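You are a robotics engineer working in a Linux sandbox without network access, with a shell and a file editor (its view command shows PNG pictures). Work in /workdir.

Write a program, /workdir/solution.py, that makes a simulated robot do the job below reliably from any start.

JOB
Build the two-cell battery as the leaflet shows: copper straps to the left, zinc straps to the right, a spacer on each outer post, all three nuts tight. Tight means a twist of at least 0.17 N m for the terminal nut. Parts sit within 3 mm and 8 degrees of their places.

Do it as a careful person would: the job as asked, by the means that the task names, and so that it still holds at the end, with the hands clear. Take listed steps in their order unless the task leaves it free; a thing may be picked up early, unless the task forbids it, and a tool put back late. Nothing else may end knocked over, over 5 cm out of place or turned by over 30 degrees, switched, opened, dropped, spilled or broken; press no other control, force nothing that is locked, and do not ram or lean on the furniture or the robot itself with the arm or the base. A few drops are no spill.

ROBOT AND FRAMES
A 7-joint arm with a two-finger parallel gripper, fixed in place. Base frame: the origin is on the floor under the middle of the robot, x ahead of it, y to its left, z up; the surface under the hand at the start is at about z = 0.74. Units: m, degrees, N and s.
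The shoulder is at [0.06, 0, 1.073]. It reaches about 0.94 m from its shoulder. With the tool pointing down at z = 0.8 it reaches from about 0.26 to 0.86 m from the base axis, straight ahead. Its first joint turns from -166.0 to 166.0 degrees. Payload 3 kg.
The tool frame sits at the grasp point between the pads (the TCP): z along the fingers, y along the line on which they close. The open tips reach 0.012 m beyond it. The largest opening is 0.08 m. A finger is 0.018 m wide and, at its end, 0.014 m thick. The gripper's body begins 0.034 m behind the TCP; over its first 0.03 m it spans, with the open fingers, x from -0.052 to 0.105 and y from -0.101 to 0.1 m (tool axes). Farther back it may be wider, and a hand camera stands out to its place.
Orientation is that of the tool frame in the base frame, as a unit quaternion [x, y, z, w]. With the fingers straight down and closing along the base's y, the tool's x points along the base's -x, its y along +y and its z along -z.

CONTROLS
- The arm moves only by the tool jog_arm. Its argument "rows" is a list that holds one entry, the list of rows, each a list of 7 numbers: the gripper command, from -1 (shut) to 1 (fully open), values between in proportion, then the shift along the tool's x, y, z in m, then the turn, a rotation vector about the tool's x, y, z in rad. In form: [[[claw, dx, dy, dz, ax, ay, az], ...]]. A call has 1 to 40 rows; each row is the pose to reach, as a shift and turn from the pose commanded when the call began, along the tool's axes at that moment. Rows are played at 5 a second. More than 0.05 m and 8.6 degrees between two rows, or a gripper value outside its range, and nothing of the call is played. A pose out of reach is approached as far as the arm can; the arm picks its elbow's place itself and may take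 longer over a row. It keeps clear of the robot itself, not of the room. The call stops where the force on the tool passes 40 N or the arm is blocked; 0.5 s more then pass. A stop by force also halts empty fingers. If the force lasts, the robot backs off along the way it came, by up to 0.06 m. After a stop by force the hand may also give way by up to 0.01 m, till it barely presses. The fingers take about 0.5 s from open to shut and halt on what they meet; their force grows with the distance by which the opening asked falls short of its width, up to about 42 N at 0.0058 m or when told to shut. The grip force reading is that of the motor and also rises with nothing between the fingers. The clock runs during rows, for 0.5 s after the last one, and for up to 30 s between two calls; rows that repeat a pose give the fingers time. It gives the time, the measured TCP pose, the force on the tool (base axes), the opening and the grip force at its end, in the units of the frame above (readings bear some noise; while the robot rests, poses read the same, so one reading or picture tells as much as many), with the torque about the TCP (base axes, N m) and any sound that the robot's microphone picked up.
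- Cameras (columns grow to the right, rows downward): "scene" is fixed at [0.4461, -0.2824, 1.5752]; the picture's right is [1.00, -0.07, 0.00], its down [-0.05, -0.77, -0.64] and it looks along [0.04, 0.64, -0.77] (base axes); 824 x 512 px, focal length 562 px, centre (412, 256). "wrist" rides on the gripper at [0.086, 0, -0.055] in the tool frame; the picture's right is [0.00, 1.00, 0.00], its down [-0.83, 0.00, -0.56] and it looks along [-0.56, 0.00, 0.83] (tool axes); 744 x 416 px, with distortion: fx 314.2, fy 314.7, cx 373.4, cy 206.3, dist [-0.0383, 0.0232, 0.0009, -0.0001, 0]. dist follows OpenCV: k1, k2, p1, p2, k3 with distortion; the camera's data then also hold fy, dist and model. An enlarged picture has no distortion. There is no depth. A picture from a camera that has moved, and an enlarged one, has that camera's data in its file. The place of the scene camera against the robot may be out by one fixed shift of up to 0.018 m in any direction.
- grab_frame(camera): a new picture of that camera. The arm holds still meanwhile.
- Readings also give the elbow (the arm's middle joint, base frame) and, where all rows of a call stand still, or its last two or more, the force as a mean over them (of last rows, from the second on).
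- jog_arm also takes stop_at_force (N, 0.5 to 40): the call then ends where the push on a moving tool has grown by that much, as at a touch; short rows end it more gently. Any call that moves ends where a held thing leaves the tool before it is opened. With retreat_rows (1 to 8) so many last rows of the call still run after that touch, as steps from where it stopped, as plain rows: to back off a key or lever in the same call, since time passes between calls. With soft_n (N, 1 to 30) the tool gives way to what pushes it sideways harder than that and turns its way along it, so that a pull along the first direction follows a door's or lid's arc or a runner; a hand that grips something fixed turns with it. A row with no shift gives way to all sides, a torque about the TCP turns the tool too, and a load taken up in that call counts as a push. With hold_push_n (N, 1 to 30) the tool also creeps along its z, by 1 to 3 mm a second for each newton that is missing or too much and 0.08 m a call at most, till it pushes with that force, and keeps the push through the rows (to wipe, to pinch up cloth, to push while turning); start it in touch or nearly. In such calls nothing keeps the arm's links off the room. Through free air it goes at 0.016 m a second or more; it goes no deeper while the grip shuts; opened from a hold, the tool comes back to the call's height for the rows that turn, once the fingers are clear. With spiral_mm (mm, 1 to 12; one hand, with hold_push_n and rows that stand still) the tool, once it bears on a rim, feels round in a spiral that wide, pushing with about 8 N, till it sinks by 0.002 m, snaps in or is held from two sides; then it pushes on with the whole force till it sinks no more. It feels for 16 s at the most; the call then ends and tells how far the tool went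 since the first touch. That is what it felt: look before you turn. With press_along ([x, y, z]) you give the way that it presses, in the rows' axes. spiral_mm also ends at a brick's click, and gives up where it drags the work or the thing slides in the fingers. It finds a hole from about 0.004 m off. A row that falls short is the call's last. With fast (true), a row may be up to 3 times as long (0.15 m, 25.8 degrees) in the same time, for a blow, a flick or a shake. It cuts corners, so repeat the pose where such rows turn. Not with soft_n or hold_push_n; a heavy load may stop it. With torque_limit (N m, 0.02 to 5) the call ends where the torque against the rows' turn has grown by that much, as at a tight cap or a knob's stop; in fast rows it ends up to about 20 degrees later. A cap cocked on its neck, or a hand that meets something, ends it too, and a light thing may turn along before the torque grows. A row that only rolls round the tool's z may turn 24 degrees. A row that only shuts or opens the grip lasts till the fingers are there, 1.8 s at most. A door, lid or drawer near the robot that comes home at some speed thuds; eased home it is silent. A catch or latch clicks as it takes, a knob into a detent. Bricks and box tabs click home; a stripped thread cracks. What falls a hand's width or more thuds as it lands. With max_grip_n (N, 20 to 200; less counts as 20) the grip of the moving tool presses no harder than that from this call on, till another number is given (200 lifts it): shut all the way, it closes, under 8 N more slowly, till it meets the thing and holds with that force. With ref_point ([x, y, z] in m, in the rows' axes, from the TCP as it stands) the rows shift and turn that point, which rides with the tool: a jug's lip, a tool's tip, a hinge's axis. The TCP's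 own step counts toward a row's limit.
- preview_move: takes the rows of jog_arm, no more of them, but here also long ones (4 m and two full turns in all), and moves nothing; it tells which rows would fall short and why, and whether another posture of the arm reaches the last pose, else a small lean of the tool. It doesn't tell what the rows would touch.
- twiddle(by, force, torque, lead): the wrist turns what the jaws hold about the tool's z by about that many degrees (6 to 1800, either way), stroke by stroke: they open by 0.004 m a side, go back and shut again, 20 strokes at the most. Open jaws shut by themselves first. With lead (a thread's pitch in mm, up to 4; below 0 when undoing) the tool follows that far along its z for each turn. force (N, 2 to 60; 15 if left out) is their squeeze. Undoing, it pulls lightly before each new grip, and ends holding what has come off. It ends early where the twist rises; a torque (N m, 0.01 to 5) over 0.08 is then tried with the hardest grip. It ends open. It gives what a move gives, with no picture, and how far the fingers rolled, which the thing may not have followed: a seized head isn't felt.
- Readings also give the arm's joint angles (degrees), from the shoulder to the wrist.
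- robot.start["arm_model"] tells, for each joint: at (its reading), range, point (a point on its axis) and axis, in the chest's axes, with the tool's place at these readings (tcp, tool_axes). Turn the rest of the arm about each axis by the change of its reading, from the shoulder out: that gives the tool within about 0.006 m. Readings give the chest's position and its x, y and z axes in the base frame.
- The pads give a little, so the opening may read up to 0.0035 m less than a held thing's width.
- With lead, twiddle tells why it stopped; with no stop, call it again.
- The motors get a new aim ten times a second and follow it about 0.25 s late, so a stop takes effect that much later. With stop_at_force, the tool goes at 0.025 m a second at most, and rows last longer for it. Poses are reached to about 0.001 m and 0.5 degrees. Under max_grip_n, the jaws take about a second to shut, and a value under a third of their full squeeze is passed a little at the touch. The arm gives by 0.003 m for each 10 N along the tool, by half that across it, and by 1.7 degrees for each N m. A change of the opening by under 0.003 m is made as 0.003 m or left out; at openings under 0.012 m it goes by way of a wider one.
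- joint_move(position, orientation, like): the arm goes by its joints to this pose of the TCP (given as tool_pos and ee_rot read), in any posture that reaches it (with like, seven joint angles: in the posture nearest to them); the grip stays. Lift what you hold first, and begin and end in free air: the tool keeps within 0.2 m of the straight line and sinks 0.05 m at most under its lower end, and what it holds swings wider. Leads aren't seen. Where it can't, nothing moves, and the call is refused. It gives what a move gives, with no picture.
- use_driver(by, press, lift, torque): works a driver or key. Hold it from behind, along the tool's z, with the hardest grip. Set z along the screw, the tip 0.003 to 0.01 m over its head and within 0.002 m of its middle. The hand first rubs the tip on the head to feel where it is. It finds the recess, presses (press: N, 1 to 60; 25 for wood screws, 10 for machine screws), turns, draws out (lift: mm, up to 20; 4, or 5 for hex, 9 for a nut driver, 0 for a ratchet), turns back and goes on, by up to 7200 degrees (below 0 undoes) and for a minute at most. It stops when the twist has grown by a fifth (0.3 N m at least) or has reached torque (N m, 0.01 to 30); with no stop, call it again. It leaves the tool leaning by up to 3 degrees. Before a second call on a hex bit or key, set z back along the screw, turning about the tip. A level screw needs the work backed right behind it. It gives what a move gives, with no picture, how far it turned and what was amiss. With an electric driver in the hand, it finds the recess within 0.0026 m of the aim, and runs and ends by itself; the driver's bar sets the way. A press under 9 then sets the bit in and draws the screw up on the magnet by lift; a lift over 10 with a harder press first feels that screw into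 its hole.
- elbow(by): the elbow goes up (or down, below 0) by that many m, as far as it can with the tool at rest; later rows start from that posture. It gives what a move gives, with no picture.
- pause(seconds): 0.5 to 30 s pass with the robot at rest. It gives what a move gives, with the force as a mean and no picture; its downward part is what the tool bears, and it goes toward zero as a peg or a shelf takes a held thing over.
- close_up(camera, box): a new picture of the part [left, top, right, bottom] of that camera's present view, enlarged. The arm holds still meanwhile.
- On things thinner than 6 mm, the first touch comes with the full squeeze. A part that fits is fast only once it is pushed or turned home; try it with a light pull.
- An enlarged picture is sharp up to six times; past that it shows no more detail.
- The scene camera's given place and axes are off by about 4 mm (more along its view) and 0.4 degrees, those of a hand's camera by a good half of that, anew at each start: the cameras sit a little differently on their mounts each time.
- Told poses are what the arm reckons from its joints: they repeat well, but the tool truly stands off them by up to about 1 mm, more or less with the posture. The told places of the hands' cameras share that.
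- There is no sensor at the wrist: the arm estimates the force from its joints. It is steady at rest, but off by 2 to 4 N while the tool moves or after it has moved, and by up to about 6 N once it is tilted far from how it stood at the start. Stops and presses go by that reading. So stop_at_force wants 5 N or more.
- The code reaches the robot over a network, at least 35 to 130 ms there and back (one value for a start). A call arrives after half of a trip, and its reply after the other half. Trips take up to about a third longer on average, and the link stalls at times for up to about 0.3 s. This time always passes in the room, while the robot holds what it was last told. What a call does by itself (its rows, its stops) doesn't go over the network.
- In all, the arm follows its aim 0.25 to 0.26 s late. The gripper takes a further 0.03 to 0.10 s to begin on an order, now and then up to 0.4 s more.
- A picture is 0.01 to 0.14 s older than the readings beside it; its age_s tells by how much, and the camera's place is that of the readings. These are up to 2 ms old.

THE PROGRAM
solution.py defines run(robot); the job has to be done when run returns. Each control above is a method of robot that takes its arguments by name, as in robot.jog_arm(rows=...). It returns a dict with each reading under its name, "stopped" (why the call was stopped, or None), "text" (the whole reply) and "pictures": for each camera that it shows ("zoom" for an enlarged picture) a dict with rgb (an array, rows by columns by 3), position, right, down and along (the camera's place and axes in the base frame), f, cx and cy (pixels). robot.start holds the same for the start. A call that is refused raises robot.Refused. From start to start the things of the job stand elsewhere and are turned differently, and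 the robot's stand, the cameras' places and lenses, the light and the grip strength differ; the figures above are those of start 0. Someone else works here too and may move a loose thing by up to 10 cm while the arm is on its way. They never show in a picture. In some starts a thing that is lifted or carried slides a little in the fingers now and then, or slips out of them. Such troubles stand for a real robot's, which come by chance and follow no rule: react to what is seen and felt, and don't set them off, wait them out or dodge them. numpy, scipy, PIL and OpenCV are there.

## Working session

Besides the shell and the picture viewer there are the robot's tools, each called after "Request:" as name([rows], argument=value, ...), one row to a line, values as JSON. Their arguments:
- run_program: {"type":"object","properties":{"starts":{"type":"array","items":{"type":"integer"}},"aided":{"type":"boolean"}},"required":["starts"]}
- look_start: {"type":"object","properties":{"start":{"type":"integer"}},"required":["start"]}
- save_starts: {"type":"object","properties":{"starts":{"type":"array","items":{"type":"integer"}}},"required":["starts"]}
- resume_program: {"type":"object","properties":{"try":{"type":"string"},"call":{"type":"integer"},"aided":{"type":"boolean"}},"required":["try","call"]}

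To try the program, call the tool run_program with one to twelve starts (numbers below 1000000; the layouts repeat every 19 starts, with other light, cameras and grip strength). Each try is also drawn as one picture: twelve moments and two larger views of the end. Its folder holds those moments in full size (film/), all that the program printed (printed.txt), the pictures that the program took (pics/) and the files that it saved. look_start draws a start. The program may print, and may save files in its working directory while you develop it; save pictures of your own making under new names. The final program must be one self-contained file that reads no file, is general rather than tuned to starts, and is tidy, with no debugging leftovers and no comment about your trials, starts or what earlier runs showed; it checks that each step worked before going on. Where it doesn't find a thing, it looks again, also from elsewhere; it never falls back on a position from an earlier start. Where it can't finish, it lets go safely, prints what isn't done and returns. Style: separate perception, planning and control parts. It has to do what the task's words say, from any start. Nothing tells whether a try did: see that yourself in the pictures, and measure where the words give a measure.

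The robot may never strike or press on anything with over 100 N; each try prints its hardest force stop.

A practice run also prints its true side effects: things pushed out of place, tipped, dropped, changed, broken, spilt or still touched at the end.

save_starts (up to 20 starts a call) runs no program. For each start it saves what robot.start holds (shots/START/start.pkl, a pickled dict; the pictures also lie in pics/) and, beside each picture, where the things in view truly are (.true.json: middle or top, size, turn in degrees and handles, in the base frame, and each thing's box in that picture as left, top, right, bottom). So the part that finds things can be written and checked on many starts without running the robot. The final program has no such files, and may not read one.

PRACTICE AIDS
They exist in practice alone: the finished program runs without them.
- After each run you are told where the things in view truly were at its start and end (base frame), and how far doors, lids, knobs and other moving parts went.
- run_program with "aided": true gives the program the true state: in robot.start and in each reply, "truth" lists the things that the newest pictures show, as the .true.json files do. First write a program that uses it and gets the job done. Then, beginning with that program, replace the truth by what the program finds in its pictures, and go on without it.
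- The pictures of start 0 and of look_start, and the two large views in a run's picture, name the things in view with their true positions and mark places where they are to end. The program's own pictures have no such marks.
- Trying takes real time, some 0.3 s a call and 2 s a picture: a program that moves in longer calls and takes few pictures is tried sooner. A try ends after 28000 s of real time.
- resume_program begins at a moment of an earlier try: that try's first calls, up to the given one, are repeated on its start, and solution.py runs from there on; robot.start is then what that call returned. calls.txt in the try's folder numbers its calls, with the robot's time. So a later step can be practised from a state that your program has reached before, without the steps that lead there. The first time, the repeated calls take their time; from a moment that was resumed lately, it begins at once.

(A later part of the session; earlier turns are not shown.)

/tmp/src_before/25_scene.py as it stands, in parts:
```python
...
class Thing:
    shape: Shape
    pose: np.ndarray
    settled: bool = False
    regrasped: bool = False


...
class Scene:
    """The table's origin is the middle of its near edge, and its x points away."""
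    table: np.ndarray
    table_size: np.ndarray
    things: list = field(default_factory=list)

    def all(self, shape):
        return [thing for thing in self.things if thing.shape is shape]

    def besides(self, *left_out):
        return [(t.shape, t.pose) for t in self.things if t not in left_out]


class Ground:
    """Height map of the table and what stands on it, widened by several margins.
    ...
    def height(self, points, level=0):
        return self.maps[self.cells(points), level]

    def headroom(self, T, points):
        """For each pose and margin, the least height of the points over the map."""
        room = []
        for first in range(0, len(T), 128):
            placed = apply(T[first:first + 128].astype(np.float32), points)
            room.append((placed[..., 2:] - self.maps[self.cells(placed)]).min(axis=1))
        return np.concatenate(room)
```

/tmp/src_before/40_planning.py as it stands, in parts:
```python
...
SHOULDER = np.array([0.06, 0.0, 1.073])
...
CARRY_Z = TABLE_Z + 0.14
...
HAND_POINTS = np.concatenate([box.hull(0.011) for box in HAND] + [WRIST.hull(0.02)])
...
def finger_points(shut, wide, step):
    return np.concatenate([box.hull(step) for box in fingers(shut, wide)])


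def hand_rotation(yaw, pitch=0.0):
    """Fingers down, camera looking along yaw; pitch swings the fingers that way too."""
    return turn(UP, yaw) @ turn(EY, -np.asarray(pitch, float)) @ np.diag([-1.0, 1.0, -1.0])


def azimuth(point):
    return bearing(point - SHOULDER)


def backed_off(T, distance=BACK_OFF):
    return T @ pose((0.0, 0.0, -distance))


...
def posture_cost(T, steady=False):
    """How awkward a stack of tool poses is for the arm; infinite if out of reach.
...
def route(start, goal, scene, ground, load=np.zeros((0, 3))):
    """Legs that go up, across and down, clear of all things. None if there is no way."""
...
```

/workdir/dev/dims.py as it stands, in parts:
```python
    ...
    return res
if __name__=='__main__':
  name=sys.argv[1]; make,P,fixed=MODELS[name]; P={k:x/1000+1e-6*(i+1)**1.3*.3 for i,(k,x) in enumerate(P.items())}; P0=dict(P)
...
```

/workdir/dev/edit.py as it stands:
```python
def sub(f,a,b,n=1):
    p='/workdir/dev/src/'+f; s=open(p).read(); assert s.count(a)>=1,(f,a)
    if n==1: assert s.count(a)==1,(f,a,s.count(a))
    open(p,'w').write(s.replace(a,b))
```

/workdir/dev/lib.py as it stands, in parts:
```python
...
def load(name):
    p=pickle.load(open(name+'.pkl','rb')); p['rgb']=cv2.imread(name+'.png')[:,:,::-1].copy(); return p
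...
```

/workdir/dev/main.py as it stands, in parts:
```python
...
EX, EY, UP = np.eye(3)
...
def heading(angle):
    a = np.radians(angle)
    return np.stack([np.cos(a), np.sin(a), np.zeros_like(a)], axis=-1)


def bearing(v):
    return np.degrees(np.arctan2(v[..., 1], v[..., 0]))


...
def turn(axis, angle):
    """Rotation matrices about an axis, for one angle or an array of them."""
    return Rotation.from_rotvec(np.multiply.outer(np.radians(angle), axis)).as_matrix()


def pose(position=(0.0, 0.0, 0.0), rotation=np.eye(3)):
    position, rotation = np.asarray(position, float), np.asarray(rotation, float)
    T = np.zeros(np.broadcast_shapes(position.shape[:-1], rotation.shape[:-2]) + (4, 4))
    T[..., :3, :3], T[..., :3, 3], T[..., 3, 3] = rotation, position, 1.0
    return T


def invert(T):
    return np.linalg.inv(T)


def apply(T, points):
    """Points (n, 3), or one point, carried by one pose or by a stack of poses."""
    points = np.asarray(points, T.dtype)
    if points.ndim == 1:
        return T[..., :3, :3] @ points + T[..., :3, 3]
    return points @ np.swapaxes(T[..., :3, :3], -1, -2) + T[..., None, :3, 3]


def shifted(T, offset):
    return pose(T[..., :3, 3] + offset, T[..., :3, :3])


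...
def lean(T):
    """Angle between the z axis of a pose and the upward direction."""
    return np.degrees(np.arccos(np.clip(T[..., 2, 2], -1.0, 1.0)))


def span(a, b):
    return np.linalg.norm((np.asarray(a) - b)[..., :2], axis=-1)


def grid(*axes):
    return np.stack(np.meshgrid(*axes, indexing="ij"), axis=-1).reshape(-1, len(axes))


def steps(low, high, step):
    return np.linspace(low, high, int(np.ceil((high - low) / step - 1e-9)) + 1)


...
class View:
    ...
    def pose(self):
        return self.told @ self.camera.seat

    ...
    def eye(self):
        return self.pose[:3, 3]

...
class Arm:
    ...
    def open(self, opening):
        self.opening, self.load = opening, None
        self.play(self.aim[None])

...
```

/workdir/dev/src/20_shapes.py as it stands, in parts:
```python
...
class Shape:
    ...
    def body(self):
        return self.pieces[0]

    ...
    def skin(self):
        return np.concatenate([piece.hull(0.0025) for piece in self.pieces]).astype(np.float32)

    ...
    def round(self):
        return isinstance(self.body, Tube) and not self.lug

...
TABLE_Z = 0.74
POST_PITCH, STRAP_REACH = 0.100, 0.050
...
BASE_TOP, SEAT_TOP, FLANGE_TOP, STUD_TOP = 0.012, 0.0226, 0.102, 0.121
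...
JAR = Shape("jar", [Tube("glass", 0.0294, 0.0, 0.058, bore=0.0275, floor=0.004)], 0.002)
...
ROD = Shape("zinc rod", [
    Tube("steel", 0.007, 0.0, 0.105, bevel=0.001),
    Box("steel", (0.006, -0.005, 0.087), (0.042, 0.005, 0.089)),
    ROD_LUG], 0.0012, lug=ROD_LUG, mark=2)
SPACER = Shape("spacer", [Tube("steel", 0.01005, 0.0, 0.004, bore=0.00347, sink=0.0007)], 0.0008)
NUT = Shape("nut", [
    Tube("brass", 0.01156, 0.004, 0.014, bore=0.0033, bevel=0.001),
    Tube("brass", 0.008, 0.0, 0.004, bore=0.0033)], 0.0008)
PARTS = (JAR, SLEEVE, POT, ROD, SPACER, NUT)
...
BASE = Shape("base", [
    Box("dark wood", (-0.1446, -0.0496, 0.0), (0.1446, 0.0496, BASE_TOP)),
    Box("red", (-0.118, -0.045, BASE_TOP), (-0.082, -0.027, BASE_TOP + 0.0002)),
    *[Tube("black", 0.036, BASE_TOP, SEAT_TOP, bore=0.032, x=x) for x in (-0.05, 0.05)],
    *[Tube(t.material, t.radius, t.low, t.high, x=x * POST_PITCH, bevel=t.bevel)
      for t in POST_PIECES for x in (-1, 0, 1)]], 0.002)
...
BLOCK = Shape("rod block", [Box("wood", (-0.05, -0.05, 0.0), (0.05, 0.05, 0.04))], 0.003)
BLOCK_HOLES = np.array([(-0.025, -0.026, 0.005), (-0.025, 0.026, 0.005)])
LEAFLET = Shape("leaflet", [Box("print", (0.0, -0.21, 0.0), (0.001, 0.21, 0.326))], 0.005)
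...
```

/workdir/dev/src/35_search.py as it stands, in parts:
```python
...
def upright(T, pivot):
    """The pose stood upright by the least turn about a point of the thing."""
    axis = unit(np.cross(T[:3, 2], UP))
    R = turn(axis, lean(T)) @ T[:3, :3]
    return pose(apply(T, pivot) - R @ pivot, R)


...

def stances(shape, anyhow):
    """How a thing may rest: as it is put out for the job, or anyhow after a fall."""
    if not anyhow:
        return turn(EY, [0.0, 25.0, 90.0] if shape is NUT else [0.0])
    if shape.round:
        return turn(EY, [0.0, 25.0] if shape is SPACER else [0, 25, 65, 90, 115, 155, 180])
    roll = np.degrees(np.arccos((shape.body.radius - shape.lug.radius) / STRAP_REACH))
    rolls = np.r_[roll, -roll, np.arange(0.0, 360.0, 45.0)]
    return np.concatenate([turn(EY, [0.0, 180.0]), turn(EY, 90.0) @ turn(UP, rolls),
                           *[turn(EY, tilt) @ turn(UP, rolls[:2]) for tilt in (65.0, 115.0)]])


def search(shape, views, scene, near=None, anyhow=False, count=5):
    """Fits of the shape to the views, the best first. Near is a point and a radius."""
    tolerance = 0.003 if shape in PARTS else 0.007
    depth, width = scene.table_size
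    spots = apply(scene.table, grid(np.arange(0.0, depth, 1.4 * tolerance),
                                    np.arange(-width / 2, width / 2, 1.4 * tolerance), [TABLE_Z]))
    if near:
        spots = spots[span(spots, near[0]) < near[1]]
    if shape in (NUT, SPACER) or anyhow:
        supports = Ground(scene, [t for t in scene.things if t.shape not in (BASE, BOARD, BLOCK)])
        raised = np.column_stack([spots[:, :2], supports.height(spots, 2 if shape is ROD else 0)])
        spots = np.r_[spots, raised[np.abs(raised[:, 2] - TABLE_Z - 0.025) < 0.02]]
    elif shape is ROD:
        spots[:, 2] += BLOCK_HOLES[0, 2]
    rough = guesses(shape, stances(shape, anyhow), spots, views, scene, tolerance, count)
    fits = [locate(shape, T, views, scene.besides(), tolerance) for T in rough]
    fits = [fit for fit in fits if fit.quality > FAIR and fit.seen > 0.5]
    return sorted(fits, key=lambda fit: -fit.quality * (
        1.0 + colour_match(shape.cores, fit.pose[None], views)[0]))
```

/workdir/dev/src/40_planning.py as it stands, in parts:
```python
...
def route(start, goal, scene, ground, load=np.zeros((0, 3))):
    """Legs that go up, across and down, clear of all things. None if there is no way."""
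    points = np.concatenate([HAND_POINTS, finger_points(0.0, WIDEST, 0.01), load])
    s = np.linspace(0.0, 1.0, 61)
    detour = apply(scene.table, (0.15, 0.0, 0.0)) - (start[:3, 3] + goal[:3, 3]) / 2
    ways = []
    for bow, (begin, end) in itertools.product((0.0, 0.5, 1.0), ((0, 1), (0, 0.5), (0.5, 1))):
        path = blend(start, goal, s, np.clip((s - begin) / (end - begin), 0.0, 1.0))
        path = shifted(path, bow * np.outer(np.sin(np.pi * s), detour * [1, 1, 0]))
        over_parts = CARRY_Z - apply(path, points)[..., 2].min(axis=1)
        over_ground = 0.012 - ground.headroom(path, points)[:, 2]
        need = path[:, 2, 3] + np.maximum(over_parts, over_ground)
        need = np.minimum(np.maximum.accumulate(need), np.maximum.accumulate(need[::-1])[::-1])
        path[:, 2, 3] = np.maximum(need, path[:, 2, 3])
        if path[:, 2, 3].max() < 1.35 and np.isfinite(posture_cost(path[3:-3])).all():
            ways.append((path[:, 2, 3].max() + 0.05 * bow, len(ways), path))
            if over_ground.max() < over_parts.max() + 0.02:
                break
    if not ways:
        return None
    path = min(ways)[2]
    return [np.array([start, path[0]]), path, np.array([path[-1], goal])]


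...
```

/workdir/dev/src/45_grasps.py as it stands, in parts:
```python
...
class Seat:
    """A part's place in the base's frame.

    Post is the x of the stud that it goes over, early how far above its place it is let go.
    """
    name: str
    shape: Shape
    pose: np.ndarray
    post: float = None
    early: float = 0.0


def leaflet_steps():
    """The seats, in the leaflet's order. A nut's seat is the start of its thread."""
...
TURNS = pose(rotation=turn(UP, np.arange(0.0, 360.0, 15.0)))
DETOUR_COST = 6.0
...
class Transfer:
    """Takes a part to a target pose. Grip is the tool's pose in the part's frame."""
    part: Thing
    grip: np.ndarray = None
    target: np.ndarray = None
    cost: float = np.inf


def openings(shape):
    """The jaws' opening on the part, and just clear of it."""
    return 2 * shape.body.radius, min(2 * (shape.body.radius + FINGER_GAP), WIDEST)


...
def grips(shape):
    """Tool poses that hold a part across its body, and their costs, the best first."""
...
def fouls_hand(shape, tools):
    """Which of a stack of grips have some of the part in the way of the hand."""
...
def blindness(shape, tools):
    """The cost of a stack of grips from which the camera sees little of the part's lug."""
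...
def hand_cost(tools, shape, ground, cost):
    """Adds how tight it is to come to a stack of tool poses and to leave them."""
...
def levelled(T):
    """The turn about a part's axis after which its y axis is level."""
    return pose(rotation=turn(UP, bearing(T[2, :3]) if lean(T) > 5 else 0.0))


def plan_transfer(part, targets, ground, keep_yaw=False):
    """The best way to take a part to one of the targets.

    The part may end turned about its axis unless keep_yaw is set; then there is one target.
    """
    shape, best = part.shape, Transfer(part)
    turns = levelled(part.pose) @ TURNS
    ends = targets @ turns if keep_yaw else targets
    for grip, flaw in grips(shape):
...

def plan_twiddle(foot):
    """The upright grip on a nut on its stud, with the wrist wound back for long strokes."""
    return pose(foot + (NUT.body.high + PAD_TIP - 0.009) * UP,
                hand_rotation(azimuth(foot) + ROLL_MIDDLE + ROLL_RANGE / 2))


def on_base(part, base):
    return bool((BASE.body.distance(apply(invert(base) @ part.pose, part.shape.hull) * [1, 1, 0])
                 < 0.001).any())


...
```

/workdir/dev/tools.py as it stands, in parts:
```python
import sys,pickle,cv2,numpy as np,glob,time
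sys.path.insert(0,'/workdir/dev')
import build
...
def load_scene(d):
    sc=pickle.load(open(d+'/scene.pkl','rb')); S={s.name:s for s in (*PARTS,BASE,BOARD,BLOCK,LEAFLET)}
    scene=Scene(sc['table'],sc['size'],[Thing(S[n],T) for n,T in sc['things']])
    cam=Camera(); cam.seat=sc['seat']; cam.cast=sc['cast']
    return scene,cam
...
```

```bash
cd /workdir/dev; cp -r src src_v1; python - <<'E'
from edit import sub
s=open('src/45_grasps.py').read()
a=s.index('def plan_transfer('); b=s.index('def plan_twiddle(')
s=s[:a]+'''def plan_transfer(part, targets, ground, costs=0.0, threaded=False):
    """The best way to take a part to one of the targets, which may have costs of their own.

    A round part may end turned about its axis. A lug to be threaded has to be in sight.
    """
    shape, best = part.shape, Transfer(part)
    turns = levelled(part.pose) @ TURNS
    for grip, flaw in grips(shape):
        if flaw >= best.cost:
            break
        holds = turns @ grip
        take = flaw + posture_cost(part.pose @ holds)
        holds, take = holds[take < best.cost], take[take < best.cost]
        if not len(holds):
            continue
        kinds = grip[None] if shape.round else holds
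        ends = targets @ kinds[:, None]
        put = costs + posture_cost(ends.reshape(-1, 4, 4), steady=True).reshape(len(kinds), -1)
        take[take + put.min(axis=1) >= best.cost] = np.inf
        if np.isinf(take).all():
            continue
        take += np.where(fouls_hand(shape, kinds), np.inf, 0.0)
        take += blindness(shape, holds) if threaded else 0.0
        take = hand_cost(part.pose @ holds, shape, ground, take)
        put[(take.min() if shape.round else take[:, None]) + put >= best.cost] = np.inf
        total = take[:, None] + hand_cost(ends, shape, ground, put)
        k, j = np.unravel_index(total.argmin(), total.shape)
        if total[k, j] < best.cost:
            target = ends[0 if shape.round else k, j] @ invert(holds[k])
            best = Transfer(part, holds[k], target, total[k, j])
    return best


def free_spot(scene, ground):
    """The most open place on the table that is within easy reach."""
    depth, half = scene.table_size / [1, 2]
    spots = apply(scene.table, grid(steps(0.09, depth - 0.15, 0.02),
                                    steps(0.15 - half, half - 0.15, 0.02), [TABLE_Z]))
    radii = np.arange(0.0, 0.15, 0.01)
    around = (heading(np.arange(0.0, 360.0, 10.0))[:, None] * radii[:, None])
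    heights = ground.height(spots[:, None, None] + around, level=2) - TABLE_Z
    room = np.where(heights > 0.002, radii + 0.5 * np.maximum(0.06 - heights, 0.0), 0.15)
    room = np.where((heights[..., :5] > 0.002).any(axis=(1, 2)), -1.0, room.min(axis=(1, 2)))
    return spots[np.argmax(room - np.maximum(np.abs(span(spots, SHOULDER) - 0.55) - 0.1, 0.0))]


def resting_on(spot, shape, stances):
    """Poses of a part that is set down on a spot in some stances, turned any way."""
    hull = shape.hull @ np.swapaxes(stances, 1, 2)
    foot = np.column_stack([(stances @ shape.middle)[:, :2], hull[..., 2].min(axis=1)])
    return (pose(spot) @ TURNS @ pose(-foot, stances)[:, None]).reshape(-1, 4, 4)


def raising_cost(shape, places, ground):
    """How hard it would be to stand a part up from each of the places where it lies."""
    top, yaw = apply(places, shape.body.high * UP) + 0.012 * UP, bearing(places[:, :3, 2])
    tools = pose(top, hand_rotation(yaw, -45.0)), pose(top, hand_rotation(yaw + 180.0, 45.0))
    return np.min([hand_cost(T, shape, ground, posture_cost(T)) for T in tools], axis=0)


def parking_places(shape, spot, scene, ground):
    """Poses in which a part can be left for later, and what that costs later on.

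    A rod stands safely only in a hole of its block.
    """
    lying = resting_on(spot, shape, lying_stances(shape))
    if shape is ROD:
        standing = (np.reshape(scene.sockets, (-1, 1, 4, 4)) @ TURNS).reshape(-1, 4, 4)
        points = shape.hull[shape.hull[:, 2] > SOCKET.depth + 0.005]
    else:
        standing, points = resting_on(spot, shape, turn(EY, [0.0, 12.0, -12.0])), shape.hull
    places = np.r_[standing, lying]
    costs = np.r_[lean(standing) / 3.0, 2 * DETOUR_COST + raising_cost(shape, lying, ground)]
    room = np.r_[ground.headroom(standing, points), ground.headroom(lying, shape.hull)][:, 2]
    return places, np.where(room < -0.001, np.inf, costs + DETOUR_COST)


def plan_parking(part, scene, ground):
    """The best way to set a part down in the open, unless it rests there like that already."""
    spot = free_spot(scene, ground)
    places, costs = parking_places(part.shape, spot, scene, ground)
    if span(apply(part.pose, part.shape.middle), spot) < 0.03:
        costs[lean(places) > lean(part.pose) - 45.0] = np.inf
    usable = np.isfinite(costs)
    return plan_transfer(part, places[usable], ground, costs[usable]) if usable.any() else Transfer(part)


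def plan_set_down(load, scene):
    """Where a part can be set down as the hand holds it now, with the least fall."""
    ground = Ground(scene)
    places, costs = parking_places(load.shape, free_spot(scene, ground), scene, ground)
    tools = places @ invert(load.pose)
    hand = np.r_[HAND_POINTS, finger_points(*openings(load.shape), 0.005)]
    fall = np.maximum(-ground.headroom(tools, hand)[:, 1], 0.0)
    best = np.argmin(posture_cost(tools) + np.minimum(costs, 50.0) + 500.0 * fall)
    return shifted(places[best], fall[best] * UP)


def plan_part(part, seat, base, scene):
    """The best way to take a part to a seat, or to a place from where that is easier."""
    ground, target = Ground(scene, [part]), shifted(base @ seat.pose, seat.early * UP)
    threaded = part.shape.lug is not None
    direct = plan_transfer(part, target[None] if threaded else target @ TURNS, ground, 0.0, threaded)
    direct.seat = seat
    if direct.cost < DETOUR_COST + 2.0:
        return direct
    return min(direct, plan_parking(part, scene, ground), key=lambda transfer: transfer.cost)


def hinders(thing, transfer, scene):
    """Whether a thing is in the way of the hand or the part, at either end of a transfer."""
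    ground, shape = Ground(replace(scene, things=[thing])), transfer.part.shape
    places = np.array([transfer.part.pose, transfer.target])
    depth = -ground.headroom(places, shape.skin)[:, 1]
    return bool(np.isinf(hand_cost(places @ transfer.grip, shape, ground, np.zeros(2))).any()
                or ((depth > 0.003) & (depth < 1.0)).any())


def plan_step(seat, base, scene):
    """The next transfer toward filling a seat, or None if there is none.

    A part that lies on the base goes first, and so does any other that is in the way.
    """
    loose = [thing for thing in scene.things if thing.shape in PARTS and not thing.settled]
    fixed = [thing for thing in scene.things if thing not in loose]
    for things in (scene.things, fixed):
        options = [plan_part(part, seat, base, replace(scene, things=things))
                   for part in loose if part.shape is seat.shape]
        options = [option for option in options if np.isfinite(option.cost)]
        for option in sorted(options, key=lambda o: (not on_base(o.part, base), o.cost)):
            for thing in loose:
                if thing is not option.part and hinders(thing, option, scene):
                    clearing = plan_parking(thing, scene, Ground(scene, [thing]))
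                    if np.isfinite(clearing.cost):
                        return clearing
            if things is not fixed:
                return option
    return None


'''+s[b:]
open('src/45_grasps.py','w').write(s)
sub('45_grasps.py','''    """Takes a part to a target pose. Grip is the tool's pose in the part's frame."""
    part: Thing
    grip: np.ndarray = None
    target: np.ndarray = None
    cost: float = np.inf
''','''    """Takes a part to a target pose, on a seat or not. Grip is the tool's pose on the part."""
    part: Thing
    grip: np.ndarray = None
    target: np.ndarray = None
    cost: float = np.inf
    seat: Seat = None
''')
sub('45_grasps.py','''    Post is the x of the stud that it goes over, early how far above its place it is let go.
    """
    name: str
    shape: Shape
    pose: np.ndarray
    post: float = None
    early: float = 0.0
''','''    Post is the x of the stud that it goes over, early how far above its place it is let go,
    and depth how far it goes down from where the stud or hole begins.
    """
    name: str
    shape: Shape
    pose: np.ndarray
    post: float = None
    early: float = 0.0
    depth: float = 0.0

    def __post_init__(self):
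        if self.post is not None:
            lug = self.shape.lug
            self.depth = STUD_TOP - self.pose[2, 3] - self.early - (lug.low if lug else 0.0)


SOCKET = Seat("hole in the block", ROD, pose(), depth=BLOCK.body.high[2] - SOCKET_FLOOR)
''')
sub('20_shapes.py','BLOCK_HOLES = np.array([(-0.025, -0.026, 0.005), (-0.025, 0.026, 0.005)])','SOCKET_FLOOR = 0.005')
sub('35_search.py','BLOCK_HOLES[0, 2]','SOCKET_FLOOR')
sub('25_scene.py','''    regrasped: bool = False
''','')
sub('25_scene.py','''    """The table's origin is the middle of its near edge, and its x points away."""''','''    """The table's origin is the middle of its near edge, and its x points away.

    Sockets are the poses in the block from which rods have been drawn.
    """''')
sub('25_scene.py','''    things: list = field(default_factory=list)
''','''    things: list = field(default_factory=list)
    sockets: list = field(default_factory=list)
''')
sub('25_scene.py','''        room = []
''','''        room = [np.zeros((0, len(self.MARGINS)))]
''')
sub('35_search.py','''def stances(shape, anyhow):''','''def lying_stances(shape, tilt=90.0):
    """The two ways for a part to lie on its side; a lug then rests on the table too."""
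    if shape.round:
        return turn(EY, [tilt, -tilt])
    roll = np.degrees(np.arccos((shape.body.radius - shape.lug.radius) / STRAP_REACH))
    return turn(EY, tilt) @ turn(UP, [roll, -roll])


def stances(shape, anyhow):''')
sub('35_search.py','''    roll = np.degrees(np.arccos((shape.body.radius - shape.lug.radius) / STRAP_REACH))
    rolls = np.r_[roll, -roll, np.arange(0.0, 360.0, 45.0)]
    return np.concatenate([turn(EY, [0.0, 180.0]), turn(EY, 90.0) @ turn(UP, rolls),
                           *[turn(EY, tilt) @ turn(UP, rolls[:2]) for tilt in (65.0, 115.0)]])
''','''    rolled = turn(EY, 90.0) @ turn(UP, np.arange(0.0, 360.0, 45.0))
    return np.concatenate([turn(EY, [0.0, 180.0]), rolled,
                           *[lying_stances(shape, tilt) for tilt in (65.0, 90.0, 115.0)]])
''')
sub('40_planning.py','''        over_ground = 0.012 - ground.headroom(path, points)[:, 2]
''','''        room = ground.headroom(path, points)
        over_ground = 0.012 - np.where(room[:, 2] < -0.5, room[:, 1], room[:, 2])
''')
sub('40_planning.py','''    for bow, (begin, end) in itertools.product((0.0, 0.5, 1.0), ((0, 1), (0, 0.5), (0.5, 1))):''','''    turning = (0.0, 1.0), (0.0, 0.5), (0.5, 1.0), (0.3, 0.7)
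    for bow, (begin, end) in itertools.product((0.0, 0.5, 1.0), turning):''')
E
cat > cover.py <<'E'
"""Offline: random fallen poses, planned to the seat with perfect execution."""
import sys; sys.path.insert(0,'/workdir/dev')
from tools import *
import copy,collections
cv2.setNumThreads(1)
DIRS=[d for d in sorted(glob.glob('/workdir/runs/01[0347]_*')) if glob.glob(d+'/scene.pkl')]
def stage(d,index):
    scene,_=load_scene(d); base=scene.all(BASE)[0]; base.settled=True; seats=leaflet_steps()
    for seat in seats[:index]:
        c=[t for t in scene.all(seat.shape) if not t.settled]
        if not c: return None
        t=min(c,key=lambda t:span(t.pose[:3,3],SHOULDER))
        if t.shape is ROD: scene.sockets.append(t.pose)
        t.pose=base.pose@seat.pose; t.settled=True
    c=[t for t in scene.all(seats[index].shape) if not t.settled]
    if not c: return None
    for t in c[1:]: t.settled=True
    return scene,base,seats[index],c[0]
def fall(scene,part,rng):
    sh=part.shape; g=Ground(scene,[part]); p0=part.pose[:3,3].copy()
    if sh is ROD: scene.sockets.append(part.pose.copy())
    depth,half=scene.table_size/[1,2]
    def ok(T):
        c=apply(invert(scene.table),apply(T,sh.middle))
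        P=apply(T,sh.skin[::3]); h=g.height(P); h=np.where(h>1.5,TABLE_Z,h)
        return .01<c[0]<depth-.01 and abs(c[1])<half-.01 and (P[:,2]-h).min()>-.0015
    for _ in range(300):
        u=rng.random()
        st=lying_stances(sh)[rng.integers(2)]
        if sh is NUT and u<.6 or sh is JAR and u<.15: st=turn(EY,180.)
        if sh is SPACER: st=np.eye(3)
        spot=np.r_[p0[:2]+rng.normal(size=2)*.05,TABLE_Z]
        if sh in(NUT,SPACER): spot[2]=min(g.height(spot),TABLE_Z+.013)
        T=resting_on(spot,sh,st[None])[rng.integers(24)]
        if not ok(T): continue
        if sh.round and abs(lean(T)-90)<5 and rng.random()<.6:
            d=np.cross(UP,T[:3,2])*rng.choice([-1,1])
            for k in range(60):
                if not ok(shifted(T,d*.002)): break
                T=shifted(T,d*.002)
            c=apply(invert(scene.table),apply(T,sh.middle))
            if not(.013<c[0]<depth-.013 and abs(c[1])<half-.013): continue
        part.pose=T; return True
def solve(scene,base,seat):
    out=[]
    for k in range(7):
        t=plan_step(seat,base.pose,scene)
        if t is None: return out+['NONE'],False
        if hasattr(t,'way'):
            out.append('drag'); t.part.pose=shifted(t.part.pose,t.way); continue
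        out.append('%s%s%.0f>%.0f(%.0f)'%('' if t.part.shape is seat.shape else t.part.shape.name+' ','S' if t.seat else 'p',lean(t.part.pose),lean(t.target),t.cost))
        g=Ground(scene,[t.part]); a=t.part.pose@t.grip; b=shifted(t.target,UP*(CARRY_Z-apply(t.target,t.part.shape.hull)[:,2].min()))@t.grip
        home=pose(apply(scene.table,(.2,0,1.0)),hand_rotation(azimuth(apply(scene.table,(.2,0,1.0)))))
        if route(home,backed_off(a),scene,Ground(scene)) is None: return out+['NOROUTE1'],False
        if route(a,b,scene,g,apply(invert(t.grip),t.part.shape.hull)) is None: return out+['NOROUTE2'],False
        if t.seat: return out,True
        t.part.pose=upright(t.target,np.zeros(3)) if lean(t.target)<20 else t.target
        scene.sockets=[s for s in scene.sockets if span(s[:3,3],t.target[:3,3])>.01]
    return out+['LOOP'],False
def case(index,seed):
    rng=np.random.default_rng(seed*100+index)
    while True:
        d=DIRS[rng.integers(len(DIRS))]; s=stage(d,index)
        if s and fall(s[0],s[3],rng): return d,*s
if __name__=='__main__':
    n=int(sys.argv[1])
    for index in map(int,sys.argv[2:]):
        good=0
        for seed in range(n):
            d,scene,base,seat,part=case(index,seed); t0=time.time()
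            at=apply(invert(scene.table),apply(part.pose,part.shape.middle))
            out,ok=solve(scene,base,seat); good+=ok
            print(index,seed,d[-7:],seat.name,at[:2].round(2),' '.join(out),'%.0fs'%(time.time()-t0),flush=True)
        print('==',seat.name,good,'/',n)
E
(timeout 560 python cover.py 16 3 8 > /tmp/c1.txt 2>&1 &) ; timeout 560 python cover.py 16 0 5 11 > /tmp/c2.txt 2>&1; cat /tmp/c1.txt /tmp/c2.txt
```

```text
3 0 start42 right copper sleeve [0.35 0.22] p90>90(21) p90>0(12) S0>0(1) 5s
3 1 start10 right copper sleeve [0.31 0.28] p90>0(13) NOROUTE2 3s
3 2 start38 right copper sleeve [0.45 0.37] p90>90(23) p90>0(12) S0>0(1) 7s
3 3 start47 right copper sleeve [ 0.37 -0.06] porous pot p0>0(6) p90>90(27) p90>0(12) S0>0(1) 11s
3 4 _start4 right copper sleeve [0.35 0.28] p90>90(21) p90>0(12) S0>0(1) 6s
3 5 start29 right copper sleeve [0.29 0.38] p90>90(21) p90>0(12) S0>0(1) 6s
3 6 start21 right copper sleeve [0.38 0.3 ] p90>12(17) S0>0(1) 3s
3 7 start55 right copper sleeve [0.43 0.23] p90>90(31) p90>0(12) S0>0(1) 5s
3 8 start45 right copper sleeve [0.12 0.22] p90>0(12) S0>0(1) 4s
3 9 start40 right copper sleeve [0.37 0.34] p90>0(12) S0>0(1) 4s
3 10 start38 right copper sleeve [0.3  0.38] p90>0(15) S0>0(1) 3s
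3 11 start47 right copper sleeve [0.34 0.04] p90>90(22) p90>0(11) S0>0(2) 5s
3 12 start55 right copper sleeve [0.45 0.26] NONE 1s
3 13 _start2 right copper sleeve [0.33 0.38] p90>90(21) p90>0(12) S0>0(1) 3s
3 14 start49 right copper sleeve [0.36 0.04] p90>90(21) p90>0(12) S0>0(1) 4s
3 15 start27 right copper sleeve [0.27 0.39] p90>0(15) S0>0(1) 2s
== right copper sleeve 14 / 16
8 0 _start6 left zinc rod [ 0.18 -0.28] p90>90(21) S90>0(11) 2s
8 1 start45 left zinc rod [ 0.42 -0.01] NONE 2s
8 2 start49 left zinc rod [ 0.29 -0.27] p90>90(21) S90>0(11) 2s
8 3 _start3 left zinc rod [ 0.13 -0.27] p90>90(22) S90>0(11) 2s
8 4 start39 left zinc rod [ 0.36 -0.19] p90>0(17) S0>0(0) 1s
8 5 start56 left zinc rod [ 0.09 -0.24] p90>0(16) S0>0(0) 1s
8 6 start43 left zinc rod [ 0.27 -0.19] p90>90(22) S90>0(11) 2s
8 7 start47 left zinc rod [ 0.4  -0.34] NONE 1s
8 8 start45 left zinc rod [0.39 0.01] p90>90(22) S90>0(11) 2s
8 9 _start4 left zinc rod [ 0.33 -0.11] NONE 2s
8 10 start39 left zinc rod [ 0.4  -0.21] NONE 1s
8 11 start45 left zinc rod [0.37 0.02] p90>90(22) S90>0(11) 4s
8 12 _start6 left zinc rod [ 0.37 -0.12] p90>90(21) S90>0(11) 2s
8 13 _start3 left zinc rod [ 0.13 -0.31] p90>90(25) S90>0(11) 3s
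8 14 start43 left zinc rod [ 0.45 -0.23] NONE 1s
8 15 start39 left zinc rod [ 0.36 -0.14] NONE 3s
== left zinc rod 10 / 16
0 0 start45 left jar [0.35 0.16] p90>0(14) S0>0(2) 5s
0 1 start40 left jar [0.03 0.17] p90>12(15) S0>0(2) 3s
0 2 start19 left jar [0.11 0.31] copper sleeve p0>0(6) copper sleeve p0>0(6) copper sleeve p0>0(6) NONE 17s
0 3 start21 left jar [0.03 0.14] p90>0(14) S0>0(2) 5s
0 4 start40 left jar [0.08 0.23] copper sleeve p0>0(6) p90>12(15) S0>0(2) 6s
0 5 _start4 left jar [0.12 0.32] p90>0(11) S0>0(2) 2s
0 6 start38 left jar [0.2  0.31] copper sleeve p0>0(6) copper sleeve p0>0(6) NONE 7s
0 7 start27 left jar [0.08 0.28] p90>0(12) S0>0(2) 2s
0 8 start21 left jar [0.05 0.18] p90>0(12) S0>0(2) 3s
0 9 _start2 left jar [0.04 0.16] p90>0(12) S0>0(2) 3s
0 10 start27 left jar [0.13 0.44] NONE 2s
0 11 start50 left jar [0.28 0.16] p90>90(21) p90>0(11) S0>0(2) 3s
0 12 _start6 left jar [0.11 0.4 ] copper sleeve p0>0(7) NONE 4s
0 13 start56 left jar [0.18 0.3 ] p90>12(16) S0>0(2) 3s
0 14 start22 left jar [0.24 0.35] copper sleeve p0>0(6) p90>90(22) p90>0(11) S0>0(2) 7s
0 15 start22 left jar [0.22 0.3 ] copper sleeve p0>0(6) NONE 4s
== left jar 11 / 16
5 0 _start4 right porous pot [ 0.44 -0.12] p90>12(19) S0>0(2) 4s
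5 1 start29 right porous pot [ 0.34 -0.08] p90>0(14) S0>0(2) 6s
5 2 start10 right porous pot [ 0.43 -0.01] p90>0(14) S0>0(2) 6s
5 3 start38 right porous pot [ 0.38 -0.06] p90>90(21) S90>0(10) 2s
5 4 start39 right porous pot [ 0.45 -0.03] p90>90(23) p90>0(12) S0>0(2) 5s
5 5 start42 right porous pot [ 0.38 -0.23] NONE 3s
5 6 start27 right porous pot [ 0.43 -0.1 ] NONE 4s
5 7 start27 right porous pot [ 0.36 -0.05] NONE 5s
5 8 start29 right porous pot [0.39 0.07] p90>12(20) S0>0(2) 7s
5 9 _start2 right porous pot [ 0.15 -0.28] p90>0(12) S0>0(2) 6s
5 10 start47 right porous pot [0.35 0.08] p90>90(22) S90>0(10) 4s
5 11 start55 right porous pot [ 0.1  -0.22] p90>0(13) S0>0(2) 6s
5 12 start22 right porous pot [ 0.41 -0.12] p90>90(21) p90>0(12) S0>0(2) 8s
5 13 _start3 right porous pot [ 0.44 -0.21] NONE 3s
5 14 start19 right porous pot [0.36 0.1 ] p90>90(21) p90>0(12) S0>0(2) 4s
5 15 _start3 right porous pot [ 0.41 -0.17] p90>90(23) p90>0(12) S0>0(2) 4s
== right porous pot 12 / 16
11 0 start23 middle nut [0.17 0.17] NONE 1s
11 1 start50 middle nut [ 0.09 -0.15] NONE 2s
11 2 start23 middle nut [0.13 0.24] NONE 2s
11 3 start39 middle nut [0.2  0.11] NONE 2s
11 4 start27 middle nut [ 0.18 -0.01] NONE 2s
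11 5 _start8 middle nut [ 0.05 -0.06] NONE 2s
11 6 start45 middle nut [ 0.15 -0.11] NONE 2s
11 7 start39 middle nut [0.18 0.04] NONE 1s
11 8 start23 middle nut [0.13 0.24] S90>0(7) 0s
11 9 _start8 middle nut [ 0.04 -0.08] NONE 1s
11 10 start38 middle nut [0.11 0.15] NONE 1s
11 11 start42 middle nut [0.11 0.26] NONE 1s
11 12 start45 middle nut [ 0.27 -0.18] NONE 1s
11 13 start55 middle nut [0.17 0.01] p90>90(22) S90>0(7) 1s
11 14 _start4 middle nut [0.18 0.03] NONE 1s
11 15 start23 middle nut [0.16 0.22] NONE 1s
== middle nut 2 / 16
```

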